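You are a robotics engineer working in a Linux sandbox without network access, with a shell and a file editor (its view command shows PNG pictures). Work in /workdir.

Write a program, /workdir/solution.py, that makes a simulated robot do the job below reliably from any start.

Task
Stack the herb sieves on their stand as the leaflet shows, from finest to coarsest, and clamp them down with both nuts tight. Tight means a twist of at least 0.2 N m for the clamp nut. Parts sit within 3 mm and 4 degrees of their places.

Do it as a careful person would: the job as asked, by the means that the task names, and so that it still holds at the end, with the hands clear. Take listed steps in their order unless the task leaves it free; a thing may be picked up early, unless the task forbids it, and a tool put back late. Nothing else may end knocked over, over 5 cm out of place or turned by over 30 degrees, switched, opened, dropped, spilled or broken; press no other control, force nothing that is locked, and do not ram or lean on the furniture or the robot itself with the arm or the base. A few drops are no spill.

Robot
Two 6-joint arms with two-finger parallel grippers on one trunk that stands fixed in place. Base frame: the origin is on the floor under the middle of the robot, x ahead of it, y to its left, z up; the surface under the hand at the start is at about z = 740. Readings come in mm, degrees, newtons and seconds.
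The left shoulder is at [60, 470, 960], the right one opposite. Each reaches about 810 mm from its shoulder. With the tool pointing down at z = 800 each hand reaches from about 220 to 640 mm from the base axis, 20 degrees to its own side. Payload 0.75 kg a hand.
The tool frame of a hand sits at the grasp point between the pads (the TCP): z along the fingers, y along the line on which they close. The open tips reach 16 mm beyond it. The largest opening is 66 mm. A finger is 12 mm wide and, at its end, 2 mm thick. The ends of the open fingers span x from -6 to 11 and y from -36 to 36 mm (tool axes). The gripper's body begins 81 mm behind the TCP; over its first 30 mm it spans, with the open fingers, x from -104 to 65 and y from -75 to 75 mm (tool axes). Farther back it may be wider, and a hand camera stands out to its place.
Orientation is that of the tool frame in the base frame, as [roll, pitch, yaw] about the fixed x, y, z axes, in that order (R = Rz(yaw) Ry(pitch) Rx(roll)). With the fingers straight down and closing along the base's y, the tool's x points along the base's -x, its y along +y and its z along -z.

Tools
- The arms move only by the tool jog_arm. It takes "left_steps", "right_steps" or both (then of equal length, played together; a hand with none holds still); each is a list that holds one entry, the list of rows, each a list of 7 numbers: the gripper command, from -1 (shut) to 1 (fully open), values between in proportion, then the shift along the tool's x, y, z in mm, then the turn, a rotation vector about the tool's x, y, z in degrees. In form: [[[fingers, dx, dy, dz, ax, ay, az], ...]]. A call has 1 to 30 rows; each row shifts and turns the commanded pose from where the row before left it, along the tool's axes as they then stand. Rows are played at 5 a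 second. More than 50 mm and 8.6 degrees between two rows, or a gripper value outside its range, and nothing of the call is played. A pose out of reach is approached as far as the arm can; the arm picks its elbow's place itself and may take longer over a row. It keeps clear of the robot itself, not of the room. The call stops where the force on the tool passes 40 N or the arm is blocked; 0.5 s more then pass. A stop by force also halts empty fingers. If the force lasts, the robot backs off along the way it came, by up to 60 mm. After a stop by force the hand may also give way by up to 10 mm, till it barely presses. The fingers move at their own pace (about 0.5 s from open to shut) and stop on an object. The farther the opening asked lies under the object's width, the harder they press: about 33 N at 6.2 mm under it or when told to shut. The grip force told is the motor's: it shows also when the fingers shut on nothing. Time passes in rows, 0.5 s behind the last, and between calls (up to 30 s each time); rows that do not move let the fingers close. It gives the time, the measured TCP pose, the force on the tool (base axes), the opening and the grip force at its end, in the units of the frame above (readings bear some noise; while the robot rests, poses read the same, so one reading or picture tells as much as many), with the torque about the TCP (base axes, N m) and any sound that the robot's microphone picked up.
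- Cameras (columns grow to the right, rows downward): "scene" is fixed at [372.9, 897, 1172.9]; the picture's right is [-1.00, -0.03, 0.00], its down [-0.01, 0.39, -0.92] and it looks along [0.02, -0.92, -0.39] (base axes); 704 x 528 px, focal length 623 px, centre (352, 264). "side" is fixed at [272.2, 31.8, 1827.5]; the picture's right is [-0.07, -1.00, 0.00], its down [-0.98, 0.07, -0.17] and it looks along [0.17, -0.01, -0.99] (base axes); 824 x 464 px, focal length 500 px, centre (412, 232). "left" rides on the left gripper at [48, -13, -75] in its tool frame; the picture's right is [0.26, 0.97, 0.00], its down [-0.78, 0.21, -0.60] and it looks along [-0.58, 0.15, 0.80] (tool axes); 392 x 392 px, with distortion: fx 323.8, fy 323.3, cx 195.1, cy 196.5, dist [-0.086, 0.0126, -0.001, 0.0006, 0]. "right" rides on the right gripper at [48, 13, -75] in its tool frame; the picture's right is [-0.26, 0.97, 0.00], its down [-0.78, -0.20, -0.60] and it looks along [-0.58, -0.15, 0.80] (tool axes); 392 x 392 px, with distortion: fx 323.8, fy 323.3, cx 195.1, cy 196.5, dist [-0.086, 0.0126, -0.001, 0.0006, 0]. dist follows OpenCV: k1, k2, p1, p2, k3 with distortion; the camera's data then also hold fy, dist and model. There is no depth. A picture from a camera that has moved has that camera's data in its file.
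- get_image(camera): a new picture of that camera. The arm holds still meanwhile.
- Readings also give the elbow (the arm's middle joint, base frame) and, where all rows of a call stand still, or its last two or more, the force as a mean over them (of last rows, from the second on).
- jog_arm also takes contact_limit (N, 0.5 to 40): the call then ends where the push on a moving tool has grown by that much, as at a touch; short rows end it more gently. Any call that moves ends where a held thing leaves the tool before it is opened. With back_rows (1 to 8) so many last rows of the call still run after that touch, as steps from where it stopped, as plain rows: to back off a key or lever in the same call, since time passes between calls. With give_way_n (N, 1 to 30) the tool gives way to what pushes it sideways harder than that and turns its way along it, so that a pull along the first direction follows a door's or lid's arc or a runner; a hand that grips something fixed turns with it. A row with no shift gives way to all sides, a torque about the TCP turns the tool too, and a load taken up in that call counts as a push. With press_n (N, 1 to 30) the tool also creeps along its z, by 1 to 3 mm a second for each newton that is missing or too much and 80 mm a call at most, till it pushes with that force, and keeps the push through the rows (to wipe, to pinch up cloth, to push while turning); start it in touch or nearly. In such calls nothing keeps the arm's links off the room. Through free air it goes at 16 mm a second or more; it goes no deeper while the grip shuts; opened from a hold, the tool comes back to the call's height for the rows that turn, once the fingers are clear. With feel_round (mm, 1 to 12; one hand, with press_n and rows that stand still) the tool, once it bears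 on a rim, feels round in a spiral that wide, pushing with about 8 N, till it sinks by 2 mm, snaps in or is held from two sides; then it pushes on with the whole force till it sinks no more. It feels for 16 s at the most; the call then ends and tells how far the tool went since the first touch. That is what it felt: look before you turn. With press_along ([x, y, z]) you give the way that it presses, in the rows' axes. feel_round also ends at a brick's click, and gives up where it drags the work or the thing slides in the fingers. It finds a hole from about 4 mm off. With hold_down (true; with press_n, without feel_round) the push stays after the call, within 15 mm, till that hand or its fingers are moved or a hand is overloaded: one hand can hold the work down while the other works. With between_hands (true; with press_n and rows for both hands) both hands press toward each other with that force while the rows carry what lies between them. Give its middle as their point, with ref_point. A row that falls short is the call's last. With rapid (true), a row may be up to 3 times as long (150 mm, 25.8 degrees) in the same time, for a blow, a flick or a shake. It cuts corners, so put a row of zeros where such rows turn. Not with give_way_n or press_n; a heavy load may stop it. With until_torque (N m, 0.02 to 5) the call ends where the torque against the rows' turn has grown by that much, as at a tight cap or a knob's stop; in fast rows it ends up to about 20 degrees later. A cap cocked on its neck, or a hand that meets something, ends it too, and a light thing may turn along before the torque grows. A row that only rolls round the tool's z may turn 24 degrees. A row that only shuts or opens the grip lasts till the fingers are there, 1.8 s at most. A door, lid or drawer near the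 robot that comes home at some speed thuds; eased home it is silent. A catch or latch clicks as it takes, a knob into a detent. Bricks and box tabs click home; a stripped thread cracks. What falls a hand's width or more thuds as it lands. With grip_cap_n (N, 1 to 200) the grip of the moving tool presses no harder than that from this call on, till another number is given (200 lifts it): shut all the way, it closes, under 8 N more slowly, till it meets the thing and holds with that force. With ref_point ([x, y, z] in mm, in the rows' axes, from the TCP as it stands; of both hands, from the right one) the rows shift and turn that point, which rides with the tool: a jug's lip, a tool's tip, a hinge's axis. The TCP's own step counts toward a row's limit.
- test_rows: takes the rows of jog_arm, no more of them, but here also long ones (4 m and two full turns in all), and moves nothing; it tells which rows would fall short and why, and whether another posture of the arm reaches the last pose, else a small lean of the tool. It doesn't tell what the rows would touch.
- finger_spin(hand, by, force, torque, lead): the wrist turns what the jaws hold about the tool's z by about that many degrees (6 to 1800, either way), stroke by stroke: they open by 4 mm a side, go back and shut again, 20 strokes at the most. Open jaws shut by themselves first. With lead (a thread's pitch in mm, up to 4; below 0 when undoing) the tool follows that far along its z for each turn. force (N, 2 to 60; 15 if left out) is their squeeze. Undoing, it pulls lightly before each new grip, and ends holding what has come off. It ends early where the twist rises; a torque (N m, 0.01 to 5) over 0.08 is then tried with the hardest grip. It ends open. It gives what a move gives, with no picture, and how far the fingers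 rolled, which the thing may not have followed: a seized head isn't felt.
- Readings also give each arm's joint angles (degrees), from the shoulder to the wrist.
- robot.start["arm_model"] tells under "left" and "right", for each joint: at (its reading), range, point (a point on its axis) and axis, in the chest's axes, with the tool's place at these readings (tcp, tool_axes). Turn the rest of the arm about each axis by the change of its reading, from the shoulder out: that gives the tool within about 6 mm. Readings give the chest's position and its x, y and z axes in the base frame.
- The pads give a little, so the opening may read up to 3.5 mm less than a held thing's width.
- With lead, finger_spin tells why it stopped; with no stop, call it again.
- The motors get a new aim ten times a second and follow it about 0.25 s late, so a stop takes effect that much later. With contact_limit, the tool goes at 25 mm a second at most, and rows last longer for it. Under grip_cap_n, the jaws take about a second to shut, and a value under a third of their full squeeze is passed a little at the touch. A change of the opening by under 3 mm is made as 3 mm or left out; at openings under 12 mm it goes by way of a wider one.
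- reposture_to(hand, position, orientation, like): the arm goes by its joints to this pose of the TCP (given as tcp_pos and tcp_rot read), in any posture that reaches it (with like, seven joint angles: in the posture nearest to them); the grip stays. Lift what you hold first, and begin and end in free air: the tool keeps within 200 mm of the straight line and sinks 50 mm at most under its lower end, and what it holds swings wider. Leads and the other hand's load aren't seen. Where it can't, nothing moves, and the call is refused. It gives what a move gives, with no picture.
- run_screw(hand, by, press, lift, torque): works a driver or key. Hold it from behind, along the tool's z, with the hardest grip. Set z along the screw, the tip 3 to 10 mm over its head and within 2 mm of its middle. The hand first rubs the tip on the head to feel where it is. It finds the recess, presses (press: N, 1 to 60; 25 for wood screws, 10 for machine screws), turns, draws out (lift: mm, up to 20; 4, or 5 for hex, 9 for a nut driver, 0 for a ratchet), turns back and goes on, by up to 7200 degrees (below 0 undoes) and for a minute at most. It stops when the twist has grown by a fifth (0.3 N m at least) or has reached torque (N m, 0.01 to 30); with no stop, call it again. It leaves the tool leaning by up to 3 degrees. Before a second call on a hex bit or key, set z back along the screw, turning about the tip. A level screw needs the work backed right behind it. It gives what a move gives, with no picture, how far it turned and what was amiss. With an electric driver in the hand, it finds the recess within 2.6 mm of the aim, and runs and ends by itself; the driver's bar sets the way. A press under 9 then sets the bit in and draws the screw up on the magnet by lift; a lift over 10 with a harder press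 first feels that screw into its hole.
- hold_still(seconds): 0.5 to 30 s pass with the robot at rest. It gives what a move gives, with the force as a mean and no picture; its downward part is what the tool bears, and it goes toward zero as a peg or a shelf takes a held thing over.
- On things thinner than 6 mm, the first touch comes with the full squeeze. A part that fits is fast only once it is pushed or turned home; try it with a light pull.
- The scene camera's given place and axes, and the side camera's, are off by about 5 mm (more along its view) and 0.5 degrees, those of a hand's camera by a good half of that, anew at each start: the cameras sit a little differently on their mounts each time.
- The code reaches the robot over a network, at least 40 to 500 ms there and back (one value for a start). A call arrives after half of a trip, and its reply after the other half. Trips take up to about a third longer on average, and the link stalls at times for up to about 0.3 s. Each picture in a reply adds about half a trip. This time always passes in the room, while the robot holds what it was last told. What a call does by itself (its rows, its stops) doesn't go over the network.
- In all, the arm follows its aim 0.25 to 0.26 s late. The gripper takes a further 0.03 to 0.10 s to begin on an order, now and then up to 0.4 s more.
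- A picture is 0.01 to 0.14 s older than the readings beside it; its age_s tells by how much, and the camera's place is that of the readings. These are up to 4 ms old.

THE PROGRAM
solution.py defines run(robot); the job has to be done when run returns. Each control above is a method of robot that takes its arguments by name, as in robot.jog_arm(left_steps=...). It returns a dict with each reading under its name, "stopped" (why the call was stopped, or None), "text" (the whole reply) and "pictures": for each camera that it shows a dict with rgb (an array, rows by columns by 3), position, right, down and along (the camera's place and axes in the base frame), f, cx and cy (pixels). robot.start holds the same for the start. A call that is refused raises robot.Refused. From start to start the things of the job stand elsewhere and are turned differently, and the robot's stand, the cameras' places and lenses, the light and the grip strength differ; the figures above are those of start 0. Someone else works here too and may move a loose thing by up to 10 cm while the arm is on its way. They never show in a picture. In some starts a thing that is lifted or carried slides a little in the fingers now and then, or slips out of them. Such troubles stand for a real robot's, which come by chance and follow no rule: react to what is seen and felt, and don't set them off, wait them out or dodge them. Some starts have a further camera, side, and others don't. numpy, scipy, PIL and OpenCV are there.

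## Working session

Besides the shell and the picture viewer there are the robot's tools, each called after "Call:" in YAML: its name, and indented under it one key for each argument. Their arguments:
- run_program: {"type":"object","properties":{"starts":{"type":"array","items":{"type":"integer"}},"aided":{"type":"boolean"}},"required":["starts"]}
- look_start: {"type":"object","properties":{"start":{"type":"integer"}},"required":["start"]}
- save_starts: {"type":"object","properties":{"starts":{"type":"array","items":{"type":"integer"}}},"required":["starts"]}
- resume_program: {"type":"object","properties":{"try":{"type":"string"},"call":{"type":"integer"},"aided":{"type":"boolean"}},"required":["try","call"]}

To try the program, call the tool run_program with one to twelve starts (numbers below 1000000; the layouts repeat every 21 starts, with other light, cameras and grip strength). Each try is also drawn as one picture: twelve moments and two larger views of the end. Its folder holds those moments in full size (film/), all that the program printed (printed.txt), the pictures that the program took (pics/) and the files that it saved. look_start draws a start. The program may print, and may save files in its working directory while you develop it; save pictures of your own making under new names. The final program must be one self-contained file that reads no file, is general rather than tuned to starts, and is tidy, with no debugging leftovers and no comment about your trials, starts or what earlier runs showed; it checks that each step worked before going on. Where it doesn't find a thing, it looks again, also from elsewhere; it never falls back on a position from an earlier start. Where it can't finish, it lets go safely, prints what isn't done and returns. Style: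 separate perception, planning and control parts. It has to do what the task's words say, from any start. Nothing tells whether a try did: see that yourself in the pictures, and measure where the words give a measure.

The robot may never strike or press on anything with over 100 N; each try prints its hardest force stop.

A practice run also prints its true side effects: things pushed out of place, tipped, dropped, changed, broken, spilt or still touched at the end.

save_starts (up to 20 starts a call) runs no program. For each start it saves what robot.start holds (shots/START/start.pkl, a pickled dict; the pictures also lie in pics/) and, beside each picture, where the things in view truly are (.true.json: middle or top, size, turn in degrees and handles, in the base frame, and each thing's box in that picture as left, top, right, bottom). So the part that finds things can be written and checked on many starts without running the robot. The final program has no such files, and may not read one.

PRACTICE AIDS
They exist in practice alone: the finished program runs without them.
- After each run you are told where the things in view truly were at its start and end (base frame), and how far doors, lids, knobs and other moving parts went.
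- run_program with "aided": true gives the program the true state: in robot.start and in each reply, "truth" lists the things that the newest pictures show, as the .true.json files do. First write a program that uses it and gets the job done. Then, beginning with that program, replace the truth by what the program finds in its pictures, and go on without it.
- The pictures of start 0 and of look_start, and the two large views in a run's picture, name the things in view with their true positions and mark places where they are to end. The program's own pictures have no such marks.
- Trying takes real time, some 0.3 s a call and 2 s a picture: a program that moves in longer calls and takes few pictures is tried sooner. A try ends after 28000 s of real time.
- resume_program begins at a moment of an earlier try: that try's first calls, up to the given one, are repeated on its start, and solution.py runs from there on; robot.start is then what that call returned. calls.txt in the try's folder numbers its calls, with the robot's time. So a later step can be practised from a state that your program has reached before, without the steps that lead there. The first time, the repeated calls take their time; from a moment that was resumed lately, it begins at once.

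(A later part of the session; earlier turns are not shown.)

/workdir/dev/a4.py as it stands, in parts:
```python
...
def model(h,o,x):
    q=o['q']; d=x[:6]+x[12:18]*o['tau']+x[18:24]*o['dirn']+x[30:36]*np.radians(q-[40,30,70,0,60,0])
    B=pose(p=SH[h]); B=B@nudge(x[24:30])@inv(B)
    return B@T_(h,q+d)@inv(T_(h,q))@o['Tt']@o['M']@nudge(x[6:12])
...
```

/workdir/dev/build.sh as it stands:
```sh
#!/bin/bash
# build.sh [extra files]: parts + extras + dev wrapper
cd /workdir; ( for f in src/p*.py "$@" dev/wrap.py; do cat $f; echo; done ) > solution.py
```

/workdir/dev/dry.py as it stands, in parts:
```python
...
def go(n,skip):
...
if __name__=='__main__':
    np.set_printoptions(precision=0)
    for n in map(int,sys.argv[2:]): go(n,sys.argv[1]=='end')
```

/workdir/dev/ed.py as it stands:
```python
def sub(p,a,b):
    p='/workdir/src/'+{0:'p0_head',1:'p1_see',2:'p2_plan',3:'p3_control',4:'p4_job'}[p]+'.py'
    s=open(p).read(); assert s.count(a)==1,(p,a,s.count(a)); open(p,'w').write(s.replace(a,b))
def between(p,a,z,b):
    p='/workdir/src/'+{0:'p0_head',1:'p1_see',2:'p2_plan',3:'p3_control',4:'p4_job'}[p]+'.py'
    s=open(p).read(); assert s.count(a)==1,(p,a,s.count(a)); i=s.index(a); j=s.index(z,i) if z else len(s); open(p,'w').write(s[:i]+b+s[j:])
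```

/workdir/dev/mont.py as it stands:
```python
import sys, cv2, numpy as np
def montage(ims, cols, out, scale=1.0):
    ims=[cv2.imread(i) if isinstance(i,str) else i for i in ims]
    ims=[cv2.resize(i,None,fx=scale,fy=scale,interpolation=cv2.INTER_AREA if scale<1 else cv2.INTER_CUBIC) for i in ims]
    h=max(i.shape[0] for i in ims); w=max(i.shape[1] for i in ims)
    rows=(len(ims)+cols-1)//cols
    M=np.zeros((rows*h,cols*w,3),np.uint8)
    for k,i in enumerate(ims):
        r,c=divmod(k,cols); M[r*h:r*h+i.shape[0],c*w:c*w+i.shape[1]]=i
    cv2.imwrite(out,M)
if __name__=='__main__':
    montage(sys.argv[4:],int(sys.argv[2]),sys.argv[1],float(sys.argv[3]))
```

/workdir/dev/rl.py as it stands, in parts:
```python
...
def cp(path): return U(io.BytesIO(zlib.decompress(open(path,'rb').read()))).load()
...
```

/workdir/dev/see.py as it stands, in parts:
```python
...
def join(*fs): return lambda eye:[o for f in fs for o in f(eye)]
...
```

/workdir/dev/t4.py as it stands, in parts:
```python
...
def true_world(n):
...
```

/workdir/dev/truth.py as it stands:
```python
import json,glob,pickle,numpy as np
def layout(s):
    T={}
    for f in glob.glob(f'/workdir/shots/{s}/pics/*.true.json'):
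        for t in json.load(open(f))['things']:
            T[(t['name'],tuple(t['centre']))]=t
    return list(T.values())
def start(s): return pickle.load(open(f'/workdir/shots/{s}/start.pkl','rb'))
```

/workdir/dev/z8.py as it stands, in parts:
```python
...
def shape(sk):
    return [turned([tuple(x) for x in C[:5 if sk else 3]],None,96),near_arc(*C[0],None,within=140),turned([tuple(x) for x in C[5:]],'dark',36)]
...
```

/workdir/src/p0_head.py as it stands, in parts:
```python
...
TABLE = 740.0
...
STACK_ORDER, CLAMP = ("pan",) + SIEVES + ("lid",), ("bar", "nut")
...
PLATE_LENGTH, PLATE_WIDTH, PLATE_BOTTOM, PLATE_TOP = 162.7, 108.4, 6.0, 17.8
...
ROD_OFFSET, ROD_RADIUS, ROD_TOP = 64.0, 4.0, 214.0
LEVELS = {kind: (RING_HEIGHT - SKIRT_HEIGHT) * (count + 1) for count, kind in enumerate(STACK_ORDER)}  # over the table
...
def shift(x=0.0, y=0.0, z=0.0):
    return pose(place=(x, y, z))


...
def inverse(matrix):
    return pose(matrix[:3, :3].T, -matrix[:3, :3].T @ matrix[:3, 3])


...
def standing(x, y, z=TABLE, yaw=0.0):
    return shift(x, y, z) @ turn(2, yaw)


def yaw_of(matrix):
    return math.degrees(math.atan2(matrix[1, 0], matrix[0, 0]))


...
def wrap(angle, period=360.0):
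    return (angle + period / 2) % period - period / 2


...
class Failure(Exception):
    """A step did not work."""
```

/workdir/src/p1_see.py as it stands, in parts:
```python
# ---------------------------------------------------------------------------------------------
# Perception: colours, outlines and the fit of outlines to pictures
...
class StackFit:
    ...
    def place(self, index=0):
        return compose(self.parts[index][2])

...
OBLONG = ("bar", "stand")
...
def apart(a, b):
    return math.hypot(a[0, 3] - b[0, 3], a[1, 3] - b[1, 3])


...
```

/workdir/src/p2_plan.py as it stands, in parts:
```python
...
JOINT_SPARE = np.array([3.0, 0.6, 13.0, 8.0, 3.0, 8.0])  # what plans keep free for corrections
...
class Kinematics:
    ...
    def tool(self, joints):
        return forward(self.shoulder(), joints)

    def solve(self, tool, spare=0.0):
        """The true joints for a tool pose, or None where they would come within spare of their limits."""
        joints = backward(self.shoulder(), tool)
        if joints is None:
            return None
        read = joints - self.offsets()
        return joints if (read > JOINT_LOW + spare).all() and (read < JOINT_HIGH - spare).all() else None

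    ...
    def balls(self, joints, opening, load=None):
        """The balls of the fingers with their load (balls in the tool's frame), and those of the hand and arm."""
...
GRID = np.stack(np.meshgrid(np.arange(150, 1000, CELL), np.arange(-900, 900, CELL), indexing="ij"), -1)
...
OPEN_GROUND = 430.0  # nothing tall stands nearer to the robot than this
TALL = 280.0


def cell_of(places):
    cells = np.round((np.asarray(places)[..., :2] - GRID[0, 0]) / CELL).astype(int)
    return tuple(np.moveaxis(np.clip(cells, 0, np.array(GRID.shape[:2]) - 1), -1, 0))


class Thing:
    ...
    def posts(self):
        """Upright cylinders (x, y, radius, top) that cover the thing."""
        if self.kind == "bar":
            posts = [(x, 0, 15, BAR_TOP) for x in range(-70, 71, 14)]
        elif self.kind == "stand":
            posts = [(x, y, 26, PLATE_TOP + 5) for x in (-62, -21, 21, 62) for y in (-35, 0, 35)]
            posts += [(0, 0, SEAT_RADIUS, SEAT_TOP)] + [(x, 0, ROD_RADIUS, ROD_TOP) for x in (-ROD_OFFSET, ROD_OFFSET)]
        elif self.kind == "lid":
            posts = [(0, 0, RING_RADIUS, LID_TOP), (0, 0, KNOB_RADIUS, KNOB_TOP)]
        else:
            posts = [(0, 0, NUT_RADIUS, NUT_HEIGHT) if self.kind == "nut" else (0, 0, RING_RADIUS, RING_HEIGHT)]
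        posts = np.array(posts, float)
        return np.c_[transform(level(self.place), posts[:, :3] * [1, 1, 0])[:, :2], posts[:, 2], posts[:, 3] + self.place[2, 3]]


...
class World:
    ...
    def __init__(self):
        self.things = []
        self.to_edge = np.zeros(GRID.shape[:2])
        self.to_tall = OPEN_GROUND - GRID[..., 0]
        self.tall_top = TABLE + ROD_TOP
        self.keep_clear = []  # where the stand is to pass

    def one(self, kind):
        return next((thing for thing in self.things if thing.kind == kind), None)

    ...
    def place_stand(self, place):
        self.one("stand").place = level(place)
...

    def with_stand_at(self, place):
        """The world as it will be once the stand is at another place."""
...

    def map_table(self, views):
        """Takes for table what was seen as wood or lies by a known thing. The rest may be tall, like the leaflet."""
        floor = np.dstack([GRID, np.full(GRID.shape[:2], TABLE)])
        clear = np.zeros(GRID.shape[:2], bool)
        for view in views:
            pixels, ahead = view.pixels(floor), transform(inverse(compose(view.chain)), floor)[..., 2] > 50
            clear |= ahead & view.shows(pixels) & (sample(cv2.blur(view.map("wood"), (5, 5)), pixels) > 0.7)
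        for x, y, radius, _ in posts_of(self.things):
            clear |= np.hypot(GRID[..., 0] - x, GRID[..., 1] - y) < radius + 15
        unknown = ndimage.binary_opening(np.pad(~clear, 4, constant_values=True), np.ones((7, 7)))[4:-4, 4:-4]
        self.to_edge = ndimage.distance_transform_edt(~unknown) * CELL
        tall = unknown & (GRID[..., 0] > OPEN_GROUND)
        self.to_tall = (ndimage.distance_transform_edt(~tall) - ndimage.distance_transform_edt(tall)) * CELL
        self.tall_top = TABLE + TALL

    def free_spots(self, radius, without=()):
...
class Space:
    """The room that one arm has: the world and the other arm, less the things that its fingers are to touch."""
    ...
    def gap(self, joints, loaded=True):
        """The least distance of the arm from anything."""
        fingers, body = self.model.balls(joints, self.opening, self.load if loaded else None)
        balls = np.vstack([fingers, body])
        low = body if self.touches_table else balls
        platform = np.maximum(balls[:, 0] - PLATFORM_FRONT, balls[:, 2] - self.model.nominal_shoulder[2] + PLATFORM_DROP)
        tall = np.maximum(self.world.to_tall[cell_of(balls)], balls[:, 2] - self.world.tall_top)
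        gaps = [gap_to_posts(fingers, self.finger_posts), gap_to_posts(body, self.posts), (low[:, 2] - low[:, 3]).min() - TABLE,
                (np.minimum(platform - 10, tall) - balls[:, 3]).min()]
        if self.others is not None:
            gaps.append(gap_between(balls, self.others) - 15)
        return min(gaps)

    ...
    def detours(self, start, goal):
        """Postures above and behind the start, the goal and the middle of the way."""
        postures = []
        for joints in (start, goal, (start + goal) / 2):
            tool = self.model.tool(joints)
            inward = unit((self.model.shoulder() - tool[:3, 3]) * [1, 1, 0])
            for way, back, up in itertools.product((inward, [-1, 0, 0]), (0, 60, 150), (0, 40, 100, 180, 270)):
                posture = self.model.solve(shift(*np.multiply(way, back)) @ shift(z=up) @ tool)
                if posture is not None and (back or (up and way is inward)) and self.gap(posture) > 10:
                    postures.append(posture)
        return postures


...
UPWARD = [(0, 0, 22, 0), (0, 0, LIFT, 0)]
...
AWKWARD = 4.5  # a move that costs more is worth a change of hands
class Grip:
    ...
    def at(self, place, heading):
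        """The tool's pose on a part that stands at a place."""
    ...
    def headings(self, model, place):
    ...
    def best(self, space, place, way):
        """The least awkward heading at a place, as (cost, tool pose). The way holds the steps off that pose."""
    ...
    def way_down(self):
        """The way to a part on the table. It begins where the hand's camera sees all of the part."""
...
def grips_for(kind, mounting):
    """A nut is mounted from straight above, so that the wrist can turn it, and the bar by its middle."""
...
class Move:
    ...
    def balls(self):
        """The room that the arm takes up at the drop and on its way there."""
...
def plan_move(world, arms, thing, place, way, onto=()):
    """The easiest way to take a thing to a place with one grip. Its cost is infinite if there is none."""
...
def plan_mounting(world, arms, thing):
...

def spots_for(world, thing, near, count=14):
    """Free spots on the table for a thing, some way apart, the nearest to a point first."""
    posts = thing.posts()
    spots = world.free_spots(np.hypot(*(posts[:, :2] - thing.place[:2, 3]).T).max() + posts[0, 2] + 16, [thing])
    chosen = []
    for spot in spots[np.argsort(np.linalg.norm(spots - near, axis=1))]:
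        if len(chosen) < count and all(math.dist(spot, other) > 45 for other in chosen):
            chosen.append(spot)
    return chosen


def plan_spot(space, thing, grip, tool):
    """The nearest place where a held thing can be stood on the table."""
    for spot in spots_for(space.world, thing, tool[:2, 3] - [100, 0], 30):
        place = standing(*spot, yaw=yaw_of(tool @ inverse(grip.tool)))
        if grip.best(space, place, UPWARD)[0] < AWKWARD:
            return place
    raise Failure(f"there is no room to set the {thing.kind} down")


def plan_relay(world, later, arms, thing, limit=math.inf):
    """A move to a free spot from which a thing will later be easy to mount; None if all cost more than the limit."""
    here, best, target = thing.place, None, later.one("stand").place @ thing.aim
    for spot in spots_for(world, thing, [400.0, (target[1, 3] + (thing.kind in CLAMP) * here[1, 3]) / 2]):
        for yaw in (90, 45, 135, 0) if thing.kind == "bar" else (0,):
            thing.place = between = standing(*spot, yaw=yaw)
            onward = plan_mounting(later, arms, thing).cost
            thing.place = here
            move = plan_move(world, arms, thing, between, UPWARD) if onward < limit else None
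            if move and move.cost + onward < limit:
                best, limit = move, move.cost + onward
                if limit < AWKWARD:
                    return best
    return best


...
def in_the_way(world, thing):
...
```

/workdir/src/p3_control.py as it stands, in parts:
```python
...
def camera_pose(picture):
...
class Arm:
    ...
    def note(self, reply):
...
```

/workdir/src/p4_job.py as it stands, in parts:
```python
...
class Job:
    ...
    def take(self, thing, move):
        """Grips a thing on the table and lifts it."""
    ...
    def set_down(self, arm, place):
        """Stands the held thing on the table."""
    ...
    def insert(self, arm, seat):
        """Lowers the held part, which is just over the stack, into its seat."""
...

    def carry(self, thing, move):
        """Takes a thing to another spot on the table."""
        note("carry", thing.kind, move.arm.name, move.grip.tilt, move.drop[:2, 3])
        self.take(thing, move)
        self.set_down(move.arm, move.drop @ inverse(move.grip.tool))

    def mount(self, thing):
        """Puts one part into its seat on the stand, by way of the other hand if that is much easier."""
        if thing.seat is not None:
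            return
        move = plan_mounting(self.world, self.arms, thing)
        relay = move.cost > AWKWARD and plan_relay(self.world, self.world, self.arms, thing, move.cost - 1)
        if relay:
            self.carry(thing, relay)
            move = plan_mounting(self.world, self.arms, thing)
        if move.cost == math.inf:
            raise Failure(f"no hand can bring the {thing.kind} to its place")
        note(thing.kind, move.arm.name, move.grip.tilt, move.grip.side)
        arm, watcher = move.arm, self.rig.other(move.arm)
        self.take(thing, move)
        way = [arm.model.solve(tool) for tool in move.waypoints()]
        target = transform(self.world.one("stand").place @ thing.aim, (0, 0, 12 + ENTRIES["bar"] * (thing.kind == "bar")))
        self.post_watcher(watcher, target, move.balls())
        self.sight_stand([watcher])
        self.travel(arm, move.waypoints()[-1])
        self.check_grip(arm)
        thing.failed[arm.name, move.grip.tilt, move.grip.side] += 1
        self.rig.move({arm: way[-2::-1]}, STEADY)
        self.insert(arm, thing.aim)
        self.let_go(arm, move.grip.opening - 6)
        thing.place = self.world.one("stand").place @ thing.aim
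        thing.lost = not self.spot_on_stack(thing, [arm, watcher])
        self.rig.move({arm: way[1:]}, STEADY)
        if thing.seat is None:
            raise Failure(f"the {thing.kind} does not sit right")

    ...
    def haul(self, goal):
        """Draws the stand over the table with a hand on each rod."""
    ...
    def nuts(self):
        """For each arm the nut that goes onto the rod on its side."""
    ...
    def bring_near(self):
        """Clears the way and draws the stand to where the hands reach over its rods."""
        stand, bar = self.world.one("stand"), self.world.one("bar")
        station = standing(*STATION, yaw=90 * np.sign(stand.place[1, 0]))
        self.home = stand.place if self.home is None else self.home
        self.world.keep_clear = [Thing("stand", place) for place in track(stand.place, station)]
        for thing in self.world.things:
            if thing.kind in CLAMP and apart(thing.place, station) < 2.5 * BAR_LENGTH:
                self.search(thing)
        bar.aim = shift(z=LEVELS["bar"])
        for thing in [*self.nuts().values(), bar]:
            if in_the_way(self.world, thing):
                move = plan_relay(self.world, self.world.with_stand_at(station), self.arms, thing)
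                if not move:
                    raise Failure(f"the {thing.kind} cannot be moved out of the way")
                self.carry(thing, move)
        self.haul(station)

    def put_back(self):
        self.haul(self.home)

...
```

View /workdir/start0/pics/000_scene.png

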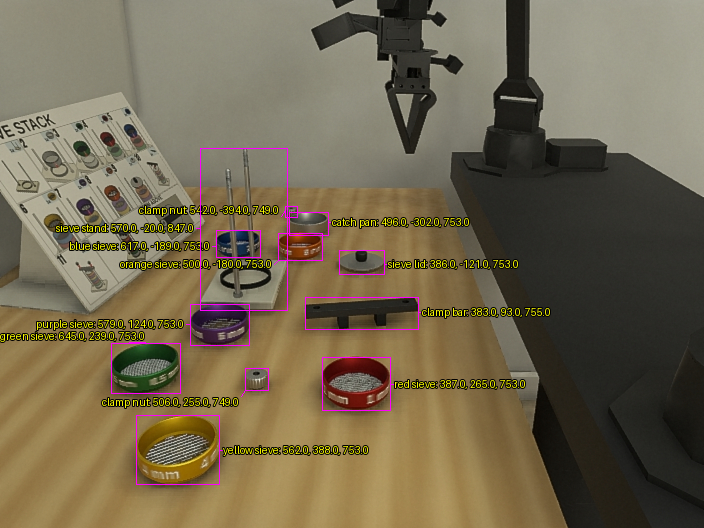

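```bash
cd /workdir && cat dev/t4.py | head -40; cat dev/lib.py dev/mock.py; cat > /tmp/l.py <<'E'
import sys; sys.path.insert(0,'/workdir/dev')
import t4
from lib import *
for n in range(21):
    w,_=t4.true_world(n)
    print(n,' '.join(f"{t.kind}({t.place[0,3]:.0f},{t.place[1,3]:.0f}"+(f",{wrap(yaw_of(t.place),180):.0f}" if t.kind in OBLONG else '')+")" for t in w.things if t.kind in('stand','bar','nut')))
E
python3 /tmp/l.py
```

```text
"""Planner check on true layouts."""
from lib import *
import truth,time
NAME={'pan':'catch pan','lid':'sieve lid','bar':'clamp bar','nut':'clamp nut','stand':'sieve stand',**{c:c+' sieve' for c in SIEVES}}
def true_world(n):
    w=World()
    for t in truth.layout(n):
        for k,v in NAME.items():
            if v==t['name']: w.things.append(Thing(k,standing(*t['centre'][:2],yaw=t['yaw'])))
    sx,sy=w.one('stand').place[:2,3]
    tall=(GRID[...,0]>sx+180)&(abs(GRID[...,1]-sy+150)<200)|(GRID[...,0]>990)
    for x,y,r,_ in posts_of(w.things): tall&=np.hypot(GRID[...,0]-x,GRID[...,1]-y)>r+15
    w.to_edge=ndimage.distance_transform_edt(~(tall|(GRID[...,0]<205)|(abs(GRID[...,1]-sy)>480)))*CELL
    w.to_tall=(ndimage.distance_transform_edt(~tall)-ndimage.distance_transform_edt(tall))*CELL; w.tall_top=TABLE+TALL
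    class R: start=truth.start(n)
    return w,Rig(R)
if __name__=='__main__':
  for n in map(int,sys.argv[1:]):
    w,rig=true_world(n); st=w.one('stand'); out=[]; t=time.time()
    for i,k in enumerate(STACK_ORDER):
        th=w.one(k); place=st.place@shift(z=18.2+18*i); onto=[x for x in w.things if x.fitted or x is st]
        way=[(0,0,22),(-55,0,25),(-110,0,30)]
        m=plan_move(w,rig.arms,th,place,way,onto)
        if not m:
            try: r=plan_relay(w,rig.arms,th,place,way,onto); th.place=level(r.drop@inverse(r.grip.tool)); out.append(f'relay{th.place[:2,3].round()}'); m=plan_move(w,rig.arms,th,place,way,onto)
            except Failure: pass
        out.append(f'{k[:3]}:{m.arm.name[0]}{m.grip.tilt}/{m.cost:.1f}' if m else k+':NONE'); th.place=place; th.fitted=True
    print(n,st.place[:2,3],' '.join(out),round(time.time()-t))
import glob,pickle,sys,os,json
for _f in sorted(glob.glob('/workdir/src/p*.py')): exec(compile(open(_f).read(),_f,'exec'))
np.set_printoptions(precision=2,suppress=True,linewidth=200)
from mont import montage
def draw(view,sightings,scale=2,edges=False):
    im=cv2.resize(view.rgb[...,::-1],None,fx=scale,fy=scale,interpolation=cv2.INTER_CUBIC)
    dot=lambda u,c:cv2.circle(im,tuple(int(v) for v in np.clip((u+.5)*scale-.5,-1e4,1e4)*16),12,c,-1,cv2.LINE_AA,4)
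    for s in sightings:
        if s.view.rgb is not view.rgb: continue
        for P,uv,n,cls in s.outline():
            for u in uv: dot(u,(255,255,0))
        if edges and len(s.points):
            for u in s.edges: dot(u,(255,0,255))
    return im
def rpy(a): return turn(2,a[2])@turn(1,a[1])@turn(0,a[0])
"""Kinematic dry run; pictures are the start's."""
import sys,runpy,os; sys.path.insert(0,'/workdir/dev')
from lib import *
import truth
from scipy.spatial.transform import Rotation as Rot
class Refused(Exception): pass
class Mock:
    Refused=Refused
    def __init__(s,n):
        s.start=truth.start(n); s.start['truth']=truth.layout(n); s.o=dict(s.start)
        s.P={h:read_pose(s.o,h) for h in('left','right')}
    def jog_arm(s,**k):
        for h,side in(('left',1),('right',-1)):
            if h+'_steps' in k:
                rows=k[h+'_steps'][0]; assert len(rows)<=30
                for r in rows:
                    assert np.linalg.norm(r[1:4])<=50 and (np.linalg.norm(r[4:])<=8.6 or (r[4]==r[5]==0 and abs(r[6])<=24)) and abs(r[0])<=1,r
                    s.P[h]=s.P[h]@nudge(r[1:])
                    if backward(np.array([60,470*side,960.]),s.P[h]) is None: print('OUT OF REACH',h,file=sys.stderr)
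                s.o[h+'_tcp_pos']=list(s.P[h][:3,3]); s.o[h+'_tcp_rot']=list(Rot.from_matrix(s.P[h][:3,:3]).as_euler('xyz',degrees=True))
        return dict(s.o)
    def __getattr__(s,n): return lambda **k: dict(s.o)
if __name__=='__main__':
    os.chdir('/tmp'); runpy.run_path('/workdir/solution.py')['run'](Mock(int(sys.argv[1])))
0 bar(383,93,10) nut(506,255) nut(542,-394) stand(570,-20,-90)
1 bar(372,-132,-25) nut(514,354) nut(572,-427) stand(570,-20,-90)
2 bar(420,71,-88) nut(523,320) nut(610,84) stand(520,80,-90)
3 bar(411,58,77) nut(372,287) nut(284,-270) stand(520,30,-90)
4 bar(377,-43,-41) nut(558,245) nut(527,-324) stand(570,30,-90)
5 bar(653,-165,77) nut(386,4) nut(618,-292) stand(520,-170,-90)
6 bar(362,-201,3) nut(569,-30) nut(305,-146) stand(520,-170,-90)
7 bar(406,-150,-75) nut(376,233) nut(456,-400) stand(520,30,-90)
8 bar(416,-92,77) nut(405,91) nut(524,-423) stand(520,-70,-90)
9 bar(368,-126,11) nut(418,265) nut(332,-66) stand(520,30,-90)
10 bar(415,-173,38) nut(420,105) nut(598,-443) stand(570,-70,-90)
11 bar(396,52,61) nut(488,433) nut(455,-189) stand(520,30,-90)
12 bar(362,374,8) nut(610,444) nut(667,120) stand(520,130,-90)
13 bar(432,32,-87) nut(541,195) nut(600,-256) stand(520,30,-90)
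14 bar(285,41,59) nut(470,269) nut(505,-496) stand(570,-20,-90)
15 bar(414,243,-41) nut(643,181) nut(461,-161) stand(520,80,-90)
16 bar(679,232,22) nut(512,391) nut(379,-283) stand(520,30,-90)
17 bar(431,71,-90) nut(379,406) nut(368,-353) stand(520,30,-90)
18 bar(459,214,73) nut(551,212) nut(597,-190) stand(620,30,-90)
19 bar(316,-60,-18) nut(487,367) nut(297,-137) stand(520,30,-90)
20 bar(471,13,-81) nut(336,58) nut(508,-332) stand(570,30,-90)
```

```bash
cd /workdir && cat > /tmp/l.py <<'E'
import sys; sys.path.insert(0,'/workdir/dev')
import t4
from lib import *
for n in (13,17,2,20):
    w,rig=t4.true_world(n)
    for k in STACK_ORDER: w.one(k).seat=shift(z=LEVELS[k])
    w.place_stand(w.one('stand').place)
    bar=w.one('bar')
    for arm in rig.arms:
        out=[]
        for g in grips_for('bar',False):
            c,p=g.best(Space(w,arm.model,None,g.opening,touching=[bar]),bar.place,g.way_down())
            tools=[g.at(bar.place,h) for h in g.headings(arm.model,bar.place)]
            sp=Space(w,arm.model,None,g.opening,touching=[bar])
            js=[arm.model.solve(t,JOINT_SPARE) for t in tools]
            out.append(f"{g.tilt}/{g.side}:{c:.1f}{[round(sp.gap(j)) for j in js if j is not None]}")
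        print(n,arm.name,' '.join(out))
E
python3 /tmp/l.py
```

```text
13 left 0/0:inf[-29, -29] 0/1:inf[-16] 10/0:inf[-27] 10/1:inf[-6] 20/0:inf[-19] 20/1:inf[1] 28/0:inf[-10] 28/1:inf[1] 35/0:inf[-1] 35/1:inf[2] 41/0:inf[2] 41/1:inf[2] 46/0:inf[1] 46/1:inf[2] 51/0:inf[0] 51/1:inf[3] 56/0:inf[-1] 56/1:inf[2]
13 right 0/0:inf[] 0/1:inf[] 10/0:inf[] 10/1:inf[-16] 20/0:inf[-27] 20/1:inf[-5] 28/0:inf[-20] 28/1:inf[-2] 35/0:inf[-12] 35/1:inf[-2] 41/0:inf[-4] 41/1:inf[-2] 46/0:inf[2] 46/1:inf[-2] 51/0:inf[1] 51/1:inf[-2] 56/0:inf[0] 56/1:inf[-2]
17 left 0/0:inf[-13, -13] 0/1:inf[0, -28] 10/0:inf[-3, -21] 10/1:inf[1, -28] 20/0:inf[3, -27] 20/1:inf[1] 28/0:inf[3] 28/1:inf[1] 35/0:inf[3] 35/1:inf[1] 41/0:inf[3] 41/1:inf[1] 46/0:inf[2] 46/1:inf[1] 51/0:inf[1] 51/1:inf[2] 56/0:inf[0] 56/1:inf[2]
17 right 0/0:inf[] 0/1:inf[] 10/0:inf[] 10/1:inf[] 20/0:inf[] 20/1:inf[-26] 28/0:inf[-28] 28/1:inf[-21] 35/0:inf[-28] 35/1:inf[-13] 41/0:inf[-26] 41/1:inf[-6] 46/0:inf[-23] 46/1:inf[1] 51/0:inf[-19] 51/1:inf[2] 56/0:inf[-15] 56/1:inf[2]
2 left 0/0:inf[-17, -17] 0/1:inf[-13, -7] 10/0:inf[-17, -16] 10/1:inf[-6, 1] 20/0:inf[-15, -10] 20/1:inf[4] 28/0:inf[-9] 28/1:1.4[10] 35/0:inf[-2] 35/1:1.7[10] 41/0:3.0[4] 41/1:2.0[10] 46/0:2.5[9] 46/1:2.3[10] 51/0:3.5[5] 51/1:2.6[10] 56/0:inf[4] 56/1:2.9[9]
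2 right 0/0:inf[] 0/1:inf[] 10/0:inf[] 10/1:inf[] 20/0:inf[-10] 20/1:1.7[11] 28/0:inf[-3] 28/1:1.0[11] 35/0:2.2[6] 35/1:1.3[10] 41/0:1.8[8] 41/1:1.7[9] 46/0:2.1[8] 46/1:2.2[8] 51/0:2.9[5] 51/1:2.7[6] 56/0:inf[4] 56/1:3.3[5]
20 left 0/0:inf[] 0/1:inf[-11] 10/0:inf[-16] 10/1:inf[-3] 20/0:inf[-13] 20/1:1.7[7] 28/0:inf[-7] 28/1:0.8[13] 35/0:inf[1] 35/1:1.1[13] 41/0:2.1[7] 41/1:1.4[13] 46/0:2.2[9] 46/1:1.7[13] 51/0:3.2[5] 51/1:2.0[13] 56/0:inf[4] 56/1:2.4[13]
20 right 0/0:inf[] 0/1:inf[] 10/0:inf[] 10/1:inf[-2] 20/0:inf[-12] 20/1:2.6[7] 28/0:inf[-5] 28/1:2.1[6] 35/0:inf[2] 35/1:2.3[5] 41/0:2.2[7] 41/1:2.6[4] 46/0:2.4[6] 46/1:inf[3] 51/0:2.8[5] 51/1:inf[2] 56/0:inf[4] 56/1:inf[1]
```

```bash
cd /workdir && cat > /tmp/e.py <<'E'
import sys; sys.path.insert(0,'/workdir/dev')
from ed import *
sub(2,"""            posts = [(x, y, 26, PLATE_TOP + 5) for x in (-62, -21, 21, 62) for y in (-35, 0, 35)]
""","""            posts = [(x, y, 26, PLATE_TOP + 2) for x in range(-57, 58, 19) for y in (-30, 30)]
            posts += [(side * x, y, radius, PLATE_TOP + 2) for x, y, radius in ((57, 0, 26), (73, 46, 11), (73, -46, 11)) for side in (1, -1)]
""")
sub(4,"""        for thing in [*self.nuts().values(), bar]:
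            if in_the_way(self.world, thing):
                move = plan_relay(self.world, self.world.with_stand_at(station), self.arms, thing)
                if not move:
                    raise Failure(f"the {thing.kind} cannot be moved out of the way")
                self.carry(thing, move)
        self.haul(station)
""","""        later = self.world.with_stand_at(station)
        for thing in [*self.nuts().values(), bar]:
            cost = math.inf if in_the_way(self.world, thing) else plan_mounting(later, self.arms, thing).cost
            relay = cost > AWKWARD and plan_relay(self.world, later, self.arms, thing, cost - 1)
            if relay:
                self.carry(thing, relay)
            elif cost == math.inf:
                raise Failure(f"there is no good place for the {thing.kind} to wait in")
        self.haul(station)
""")
E
python3 /tmp/e.py; (time python3 dev/dry.py end 2 5 6 12 13 17) 2>&1 | cut -c1-420
```

```text
2 [2, 25] FAIL; FAIL Stopped because there is no good place for the nut to wait in. Not done: draw the stand near, fit the bar, fit the left nut, fit t
5 [28, 199] carry nut left 10 [462.  89.]; carry nut right 10 [ 381. -198.]; FAIL; FAIL Stopped because there is no good place for the bar to wait in. Not done: draw the stand near, fit the bar, fit the left nut, fit t
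6 [238, 1629] carry nut left 46 [486. 128.]; carry bar right 10 [ 340. -258.]; haul [375.   0.] [(np.float64(111.0), 50), (np.float64(91.0), 50)]; bar right 10 0; nut left 0 0; nut right 0 0; haul [ 520. -170.] [(np.float64(111.0), 50), (np.float64(91.0), 50)]
12 [228, 1629] carry nut left 51 [455. -87.]; haul [375.   0.] [(np.float64(91.0), 50), (np.float64(91.0), 50)]; bar left 10 0; nut left 0 0; nut right 0 0; haul [520. 130.] [(np.float64(91.0), 50), (np.float64(91.0), 50)]
13 [223, 1513] carry bar left 20 [400. 230.]; haul [375.   0.] [(np.float64(91.0), 50), (np.float64(91.0), 50)]; bar left 10 0; nut left 0 0; nut right 0 0; haul [520.  30.] [(np.float64(91.0), 50), (np.float64(91.0), 50)]
17 [223, 1504] carry bar left 20 [542. 218.]; haul [375.   0.] [(np.float64(91.0), 50), (np.float64(91.0), 50)]; bar left 20 0; nut left 0 0; nut right 0 0; haul [520.  30.] [(np.float64(91.0), 50), (np.float64(91.0), 50)]

real	0m46.080s
user	0m45.344s
sys	0m0.908s
```

```bash
cd /workdir && cat > /tmp/e.py <<'E'
import sys; sys.path.insert(0,'/workdir/dev')
from ed import *
between(2,"def plan_relay(","# -------",'''def trouble(world, arms, thing):
    """How hard it is to mount a thing from where it stands. If no hand can, that grows with the way still to go."""
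    target = world.one("stand").place @ thing.aim
    handy = standing(OPEN_GROUND, 3 * target[1, 3] if thing.kind == "nut" else target[1, 3])
    return min(plan_mounting(world, arms, thing).cost, 4 * AWKWARD + apart(thing.place, handy) / 10)


def plan_relay(world, later, arms, thing):
    """A move to a free spot from which a thing will later be easier to mount, or None if none is worth it."""
    here, best, target = thing.place, None, later.one("stand").place @ thing.aim
    limit = math.inf if in_the_way(world, thing) else trouble(later, arms, thing) - 1
    for spot in spots_for(world, thing, [400.0, (target[1, 3] + (thing.kind in CLAMP) * here[1, 3]) / 2]):
        for yaw in (90, 45, 135, 0) if thing.kind == "bar" else (0,):
            if limit < AWKWARD - 1 or (best and limit < AWKWARD):
                return best
            thing.place = between = standing(*spot, yaw=yaw)
            onward = trouble(later, arms, thing)
            thing.place = here
            move = plan_move(world, arms, thing, between, UPWARD) if onward < limit else None
            if move and move.cost + onward < limit:
                best, limit = move, move.cost + onward
    return best


''')
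sub(2,"def spots_for(world, thing, near, count=14):","def spots_for(world, thing, near, count=24):")
sub(2,"tool[:2, 3] - [100, 0], 30)","tool[:2, 3] - [100, 0])")
between(4,"        later = self.world.with_stand_at(station)\n","    def put_back",'''        for thing in [*self.nuts().values(), bar]:
            self.make_handy(thing, self.world.with_stand_at(station))
            if in_the_way(self.world, thing):
                raise Failure(f"the {thing.kind} cannot be moved out of the way")
        self.haul(station)
        self.world.keep_clear = []

''')
between(4,"    def carry(self, thing, move):","        if move.cost == math.inf:",'''    def make_handy(self, thing, later):
        """Takes a thing to another spot on the table, if it is in the way or will be much easier to mount from there."""
        for _ in range(3):
            move = plan_relay(self.world, later, self.arms, thing)
            if move is None:
                return
            note("carry", thing.kind, move.arm.name, move.grip.tilt, move.drop[:2, 3])
            self.take(thing, move)
            self.set_down(move.arm, move.drop @ inverse(move.grip.tool))

    def mount(self, thing):
        """Puts one part into its seat on the stand."""
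        if thing.seat is not None:
            return
        self.make_handy(thing, self.world)
        move = plan_mounting(self.world, self.arms, thing)
''')
E
python3 /tmp/e.py; sed -i "s/np.set_printoptions(precision=0)/np.set_printoptions(precision=0,legacy='1.25')/" dev/dry.py; (time python3 dev/dry.py end 2 5 6 12) 2>&1 | cut -c1-420
```

```text
2 [257, 1742] carry bar right 41 [ 547. -130.]; haul [375.   0.] [(91.0, 50), (91.0, 50)]; bar right 20 0; nut left 0 0; carry nut left 46 [509. -36.]; carry nut right 20 [ 450. -108.]; nut right 0 0; haul [520.  80.] [(91.0, 50), (91.0, 50)]
5 [49, 382] carry nut left 10 [462.  89.]; carry nut right 10 [ 381. -198.]; haul [411. -42.] [(111.0, 50), (91.0, 50)]; haul [375.   0.] [(91.0, 50), (91.0, 50)]; FAIL; FAIL Stopped because no hand can bring the bar to its place. Not done: fit the bar, fit the left nut, fit the right nut, run the left n
6 [238, 1629] carry nut left 46 [486. 128.]; carry bar right 10 [ 340. -258.]; haul [375.   0.] [(111.0, 50), (91.0, 50)]; bar right 10 0; nut left 0 0; nut right 0 0; haul [ 520. -170.] [(111.0, 50), (91.0, 50)]
12 [227, 1602] carry nut left 51 [ 293. -115.]; haul [375.   0.] [(91.0, 50), (91.0, 50)]; bar left 10 0; nut left 0 0; nut right 0 0; haul [520. 130.] [(91.0, 50), (91.0, 50)]

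real	0m53.584s
user	0m52.631s
sys	0m1.129s
```

```bash
cd /workdir && python3 dev/mont.py /tmp/m.png 2 0.8 shots/5/pics/*scene*.png shots/16/pics/*scene*.png 2>&1 | tail -1; ls shots/5/pics shots/26/pics; python3 - <<'E'
import sys; sys.path.insert(0,'/workdir/dev')
import truth
for n in (5,16,12):
    print([(t['name'],t['centre'],t.get('size'),t['yaw']) for t in truth.layout(n) if 'sieve' not in t['name'] or 'stand' in t['name']])
E
ls runs | tail -50 | tr '\n' ' '
```

```text
shots/26/pics:
000_left.json
000_left.png
000_left.true.json
000_right.json
000_right.png
000_right.true.json
000_scene.json
000_scene.png
000_scene.true.json
000_side.json
000_side.png
000_side.true.json

shots/5/pics:
000_left.json
000_left.png
000_left.true.json
000_right.json
000_right.png
000_right.true.json
000_scene.json
000_scene.png
000_scene.true.json
000_side.json
000_side.png
000_side.true.json
[('catch pan', [405.0, -459.0, 753.0], [80.0, 80.0, 26.0], -168.0), ('clamp bar', [653.0, -165.0, 755.0], [160.0, 24.0, 31.0], -103.0), ('clamp nut', [386.0, 4.0, 749.0], [27.0, 25.0, 18.0], -66.0), ('clamp nut', [618.0, -292.0, 749.0], [27.0, 25.0, 18.0], -114.0), ('sieve stand', [520.0, -170.0, 847.0], [164.0, 110.0, 214.0], -90.0)]
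[('catch pan', [281.0, -346.0, 753.0], [80.0, 80.0, 26.0], 3.0), ('clamp bar', [679.0, 232.0, 755.0], [160.0, 24.0, 31.0], 22.0), ('clamp nut', [512.0, 391.0, 749.0], [27.0, 25.0, 18.0], -51.0), ('clamp nut', [379.0, -283.0, 749.0], [27.0, 25.0, 18.0], -40.0), ('sieve stand', [520.0, 30.0, 847.0], [164.0, 110.0, 214.0], -90.0)]
[('catch pan', [534.0, -294.0, 753.0], [80.0, 80.0, 26.0], -136.0), ('clamp bar', [362.0, 374.0, 755.0], [160.0, 24.0, 31.0], 8.0), ('clamp nut', [610.0, 444.0, 749.0], [27.0, 25.0, 18.0], -165.0), ('clamp nut', [667.0, 120.0, 749.0], [27.0, 25.0, 18.0], -2.0), ('sieve stand', [520.0, 130.0, 847.0], [164.0, 110.0, 214.0], -90.0)]
003_start9 004_start0 005_start0 006_start0 007_start11 007_start2 007_start4 007_start9 008_start6 009_start6 010_start0 010_start2 010_start4 011_start0 012_start1 012_start12 012_start3 012_start5 012_start7 012_start8 013_start0 013_start2 013_start5 014_start0 014_start2 014_start5 014_start9 015_start0 015_start10 015_start13 015_start14 015_start15 015_start2 015_start5 015_start9 016_start9 017_start9 018_start9 019_start9 020_start9 021_start9 022_start9 023_start9 
```

View /tmp/m.png

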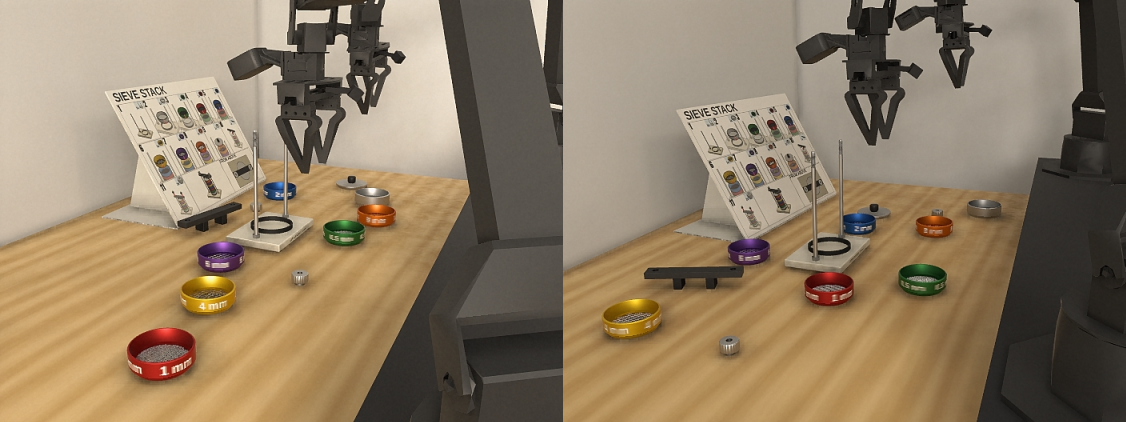

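```bash
cd /workdir && cat > /tmp/l.py <<'E'
import sys; sys.path.insert(0,'/workdir/dev')
import t4
from rl import *
job=cp(sorted(glob.glob('/workdir/runs/015_start5/cp*.bin'))[0])
w,rig=t4.true_world(5)
for real in (0,1):
    if real: w.to_tall,w.to_edge=job.world.to_tall,job.world.to_edge
    print([int(w.to_tall[cell_of([x,-165])]) for x in range(620,800,20)])
    for k in STACK_ORDER: w.one(k).seat=shift(z=LEVELS[k])
    w.place_stand(standing(375,0,yaw=-90))
    bar=w.one('bar')
    for arm in rig.arms:
        out=[]
        for g in grips_for('bar',False):
            c,p=g.best(Space(w,arm.model,None,g.opening,touching=[bar]),bar.place,g.way_down())
            tools=[g.at(bar.place,h) for h in g.headings(arm.model,bar.place)]
            sp=Space(w,arm.model,None,g.opening,touching=[bar])
            js=[arm.model.solve(t,JOINT_SPARE) for t in tools]
            out.append(f"{g.tilt}/{g.side}:{c:.1f}{[round(sp.gap(j)) for j in js if j is not None]}")
        print(arm.name,' '.join(out))
E
python3 /tmp/l.py
```

```text
[90, 70, 50, 30, 10, -20, -40, -40, -40]
left 0/0:inf[] 0/1:inf[] 10/0:inf[] 10/1:inf[] 20/0:inf[] 20/1:inf[] 28/0:inf[] 28/1:inf[] 35/0:inf[] 35/1:inf[] 41/0:inf[] 41/1:inf[] 46/0:inf[] 46/1:inf[] 51/0:inf[] 51/1:inf[] 56/0:inf[] 56/1:inf[]
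right 0/0:inf[] 0/1:inf[] 10/0:inf[] 10/1:inf[] 20/0:inf[] 20/1:inf[] 28/0:inf[] 28/1:inf[-8] 35/0:inf[] 35/1:inf[2] 41/0:inf[] 41/1:inf[2] 46/0:inf[-8] 46/1:inf[2] 51/0:inf[-8] 51/1:inf[2] 56/0:inf[-8] 56/1:inf[-2]
[90, 70, 50, 30, 10, -20, -40, -40, -40]
left 0/0:inf[] 0/1:inf[] 10/0:inf[] 10/1:inf[] 20/0:inf[] 20/1:inf[] 28/0:inf[] 28/1:inf[] 35/0:inf[] 35/1:inf[] 41/0:inf[] 41/1:inf[] 46/0:inf[] 46/1:inf[] 51/0:inf[] 51/1:inf[] 56/0:inf[] 56/1:inf[]
right 0/0:inf[] 0/1:inf[] 10/0:inf[] 10/1:inf[] 20/0:inf[] 20/1:inf[] 28/0:inf[] 28/1:inf[-8] 35/0:inf[] 35/1:inf[2] 41/0:inf[] 41/1:inf[2] 46/0:inf[-8] 46/1:inf[2] 51/0:inf[-8] 51/1:inf[2] 56/0:inf[-8] 56/1:inf[-2]
```

```bash
cd /workdir && cat > /tmp/l.py <<'E'
import sys; sys.path.insert(0,'/workdir/dev')
import truth
from lib import *
for n,b,t,b2 in ((5,(178,227),(105,91),(265,172)),(16,(743-563,238),(676-563,109),(837-563,187))):
    p=truth.start(n)['pictures']['scene']; C=camera_pose(p)
    ray=lambda u:C[:3,:3]@np.array([(u[0]/.8-p['cx'])/p['f'],(u[1]/.8-p['cy'])/p['f'],1])
    on=lambda u,ax,v:C[:3,3]+ray(u)*(v-C[ax,3])/ray(u)[ax]
    B=on(b,2,745); print(B,on(t,1,B[1]),on(b2,2,745))
E
python3 /tmp/l.py
```

```text
[ 720.64 -134.97  745.  ] [ 879.16 -134.97 1011.57] [ 771.59 -632.28  745.  ]
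[709.45   8.79 745.  ] [846.76   8.79 999.98] [ 685.84 -457.69  745.  ]
```

```bash
cd /workdir && cat > /tmp/e.py <<'E'
import sys; sys.path.insert(0,'/workdir/dev')
from ed import *
sub(2,"TALL = 280.0\n","TALL, LEAN = 280.0, 0.35  # the leaflet's height, and how far at least it leans back for each mm of that\n")
sub(2,"""        self.to_edge = np.zeros(GRID.shape[:2])
        self.to_tall = OPEN_GROUND - GRID[..., 0]
        self.tall_top = TABLE + ROD_TOP
""","""        self.to_edge, self.to_tall = None, None  # distances over the grid, once the table is mapped
""")
sub(2,"        self.tall_top = TABLE + TALL\n","")
sub(2,"""        tall = np.maximum(self.world.to_tall[cell_of(balls)], balls[:, 2] - self.world.tall_top)
""","""        heights = balls[:, 2:3] - TABLE
        tall = np.maximum(self.world.to_tall[cell_of(balls[:, :2] - heights * [LEAN, 0])], heights[:, 0] - TALL)
""")
E
python3 /tmp/e.py; (python3 dev/dry.py all 0 1 2 3 4 5 6 7 8 9 10 > /tmp/a.txt 2>&1 & python3 dev/dry.py all 11 12 13 14 15 16 17 18 19 20 > /tmp/b.txt 2>&1; wait); cat /tmp/a.txt /tmp/b.txt | cut -c1-330
```

```text
0 [361, 2499] carry bar left 0 [400. 190.]
1 [362, 2455] carry bar right 0 [ 370. -190.]
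2 [427, 2992] carry blue right 0 [327. -22.]; carry lid right 10 [351.  42.]; carry bar right 41 [ 547. -130.]; carry nut left 46 [509. -36.]; carry nut right 20 [ 450. -108.]
3 [364, 2551] carry bar right 20 [ 489. -191.]
4 [377, 2603] carry pan right 10 [416.  -4.]; carry bar right 0 [ 400. -190.]
5 [240, 1812] carry red left 28 [ 364. -100.]; carry yellow left 28 [366. -95.]; carry nut left 10 [462.  89.]; carry bar right 41 [ 515. -385.]; FAIL; FAIL Stopped because there is no clear way for the arm. Not done: fit the left nut, fit the right nut, run the left nut down, tighten t
6 [412, 2912] carry pan right 41 [ 491. -328.]; carry yellow left 41 [477. -32.]; carry nut left 46 [486. 128.]; carry bar right 10 [ 340. -258.]
7 [360, 2462] carry bar right 0 [ 400. -190.]
8 [410, 2807] carry red left 0 [323. -11.]; carry nut left 0 [440. 110.]; carry bar right 20 [ 330. -198.]; carry nut left 20 [441. 148.]
9 [369, 2562] carry nut right 10 [492. -99.]
10 [427, 2958] carry red left 10 [362. -37.]; carry yellow left 20 [369. -62.]; carry purple left 46 [437. -35.]; carry nut left 0 [440. 110.]; carry bar right 0 [ 350. -200.]; carry nut left 20 [450. 108.]
11 [375, 2592] carry pan right 0 [435. -84.]; carry bar left 10 [390. 198.]
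12 [396, 2843] carry pan right 10 [393.  -4.]; carry lid right 28 [400.  71.]; carry nut left 51 [ 293. -115.]
13 [364, 2566] carry bar left 20 [620. 230.]
14 [364, 2512] carry bar left 20 [380. 188.]
15 [413, 2940] carry pan right 35 [363. 120.]; carry blue right 35 [426.  83.]; carry lid right 20 [401.  42.]; carry nut left 28 [381. 150.]
16 [366, 2598] carry pan right 0 [369.  -2.]
17 [366, 2514] carry bar left 20 [542. 218.]
18 [415, 2897] carry pan right 0 [325. -55.]; carry blue right 41 [324. 162.]; carry lid right 20 [401.  22.]; carry nut right 20 [ 402. -130.]; carry nut right 10 [ 431. -158.]
19 [363, 2501] carry bar right 0 [ 400. -190.]
20 [390, 2683] carry blue right 35 [386.  45.]; carry nut left 0 [420. 130.]; carry bar left 28 [559. 220.]
```

```bash
cd /workdir && cat > /tmp/l.py <<'E'
import sys; sys.path.insert(0,'/workdir/dev')
import dry
from lib import *
r=Space.route
def route(s,a,b,margin=22.):
    try: return r(s,a,b,margin)
    except Failure:
        if margin<10:
            print('start',s.model.tool(a)[:3,3],a,s.gap(a),'goal',s.model.tool(b)[:3,3],b,s.gap(b),len(s.detours(a,b)), s.load is not None)
        raise
Space.route=route
dry.go(5,True)
E
python3 /tmp/l.py | cut -c1-400
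```

```text
start [ 277.08   54.27 1015.26] [-71.03   2.85 103.38  29.71  45.11 -50.65] 23.429660018965663 goal [460.  90. 811.] [-43.54  49.82  59.01  -0.    71.17 -72.  ] 12.50696258935119 41 False
5 [69, 540] carry nut left 10 [461.53  88.55]; carry bar right 41 [ 514.79 -384.79]; haul [411.25 -42.5 ] [(np.float64(111.0), 50), (np.float64(91.0), 50)]; haul [375.   0.] [(np.float64(91.0), 50), (np.float64(91.0), 50)]; bar right 20 0; nut left 0 0; FAIL; FAIL Stopped because there is no clear way for the arm. Not done: fit the left nut, fit the right nut, run the left nut down, tighten t
```

```bash
cd /workdir && cat > /tmp/e.py <<'E'
import sys; sys.path.insert(0,'/workdir/dev')
from ed import *
sub(2,'''"""Postures above and behind the start, the goal and the middle of the way."""''','''"""Postures above, behind and beside the start, the goal and the middle of the way."""''')
sub(2,"""            for way, back, up in itertools.product((inward, [-1, 0, 0]), (0, 60, 150), (0, 40, 100, 180, 270)):""",
"""            ways = inward, [-1, 0, 0], [0, self.model.side, 0]
            for way, back, up in itertools.product(ways, (0, 60, 150), (0, 40, 100, 180, 270)):""")
between(2,"def trouble(","# -------",'''def handy_spot(world, thing):
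    """About where a thing should stand to be mounted: between the arms, or for the clamp beside the stand."""
    target = world.one("stand").place @ thing.aim
    side = np.sign((target if thing.kind == "nut" else thing.place)[1, 3])
    return np.array([400.0, 200 * side if thing.kind in CLAMP else target[1, 3]])


def trouble(world, arms, thing):
    """How hard it is to mount a thing from where it stands. If no hand can, that grows with the way still to go."""
    return min(plan_mounting(world, arms, thing).cost, 4 * AWKWARD + math.dist(thing.place[:2, 3], handy_spot(world, thing)) / 10)


def plan_relay(world, later, arms, thing):
    """A move to a free spot from which a thing will later be easier to mount, or None if none is worth it."""
    here, best = thing.place, None
    limit = math.inf if in_the_way(world, thing) else trouble(later, arms, thing)
    for spot in spots_for(world, thing, handy_spot(later, thing)):
        for yaw in (90, 45, 135, 0) if thing.kind == "bar" else (0,):
            if limit < AWKWARD:
                return best
            thing.place = between = standing(*spot, yaw=yaw)
            onward = trouble(later, arms, thing) + 1
            thing.place = here
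            move = plan_move(world, arms, thing, between, UPWARD) if onward < limit else None
            if move and move.cost + onward < limit:
                best, limit = move, move.cost + onward
    return best


''')
sub(2,"def spots_for(world, thing, near, count=24):","def spots_for(world, thing, near, count=40):")
E
python3 /tmp/e.py; (time (python3 dev/dry.py all 0 1 2 3 4 5 6 7 8 9 10 > /tmp/a.txt 2>&1 & python3 dev/dry.py all 11 12 13 14 15 16 17 18 19 20 > /tmp/b.txt 2>&1; wait)) 2>&1 | grep real; cat /tmp/a.txt /tmp/b.txt | cut -c1-330
```

```text
real	6m37.365s
0 [360, 2484] carry bar left 0 [400. 200.]
1 [360, 2435] carry bar right 0 [ 400. -200.]
2 [413, 2933] carry blue right 35 [302. 150.]; carry lid right 20 [351.  72.]; carry bar right 41 [ 567. -170.]; carry nut left 35 [ 309. -159.]
3 [364, 2587] carry bar left 35 [639. 260.]
4 [375, 2567] carry pan right 20 [469.  -3.]; carry bar right 0 [ 400. -200.]
5 [416, 2925] carry red left 35 [ 323. -147.]; carry yellow left 35 [ 333. -138.]; carry nut left 10 [402. 199.]; carry bar right 41 [ 590. -445.]
6 [410, 2859] carry pan right 41 [ 536. -469.]; carry yellow left 41 [477. -32.]; carry nut left 46 [551. 244.]; carry bar right 10 [ 340. -258.]
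7 [360, 2446] carry bar right 0 [ 400. -200.]
8 [391, 2657] carry red left 10 [313. -54.]; carry nut left 0 [400. 200.]; carry bar right 20 [ 440. -248.]
9 [365, 2520] carry nut right 0 [ 400. -200.]
10 [413, 2867] carry red left 20 [422. -39.]; carry yellow left 20 [422. -39.]; carry purple left 46 [440. -18.]; carry nut left 0 [400. 200.]; carry bar right 0 [ 400. -220.]
11 [373, 2564] carry pan right 0 [435. -84.]; carry bar left 10 [390. 198.]
12 [397, 2819] carry pan right 10 [393.  -4.]; carry lid right 41 [398. 127.]; carry nut left 51 [ 310. -184.]
13 [362, 2530] carry bar left 20 [630. 380.]
14 [364, 2500] carry bar left 20 [380. 188.]
15 [411, 2863] carry pan right 35 [363. 120.]; carry blue right 35 [426.  83.]; carry lid right 28 [400.  81.]; carry nut left 28 [381. 150.]
16 [365, 2594] carry pan right 10 [412.  -6.]
17 [363, 2525] carry bar left 20 [632. 400.]
18 [400, 2829] carry pan right 0 [ 385. -178.]; carry blue right 41 [324. 162.]; carry lid right 10 [351.  32.]; carry nut right 20 [ 400. -198.]
19 [362, 2477] carry bar right 0 [ 400. -200.]
20 [388, 2626] carry blue right 35 [386.  45.]; carry nut left 0 [400. 200.]; carry bar left 28 [588. 242.]
```

```bash
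cd /workdir && dev/build.sh && python3 -c "import ast;ast.parse(open('solution.py').read())"
```

```text
(no output)
```

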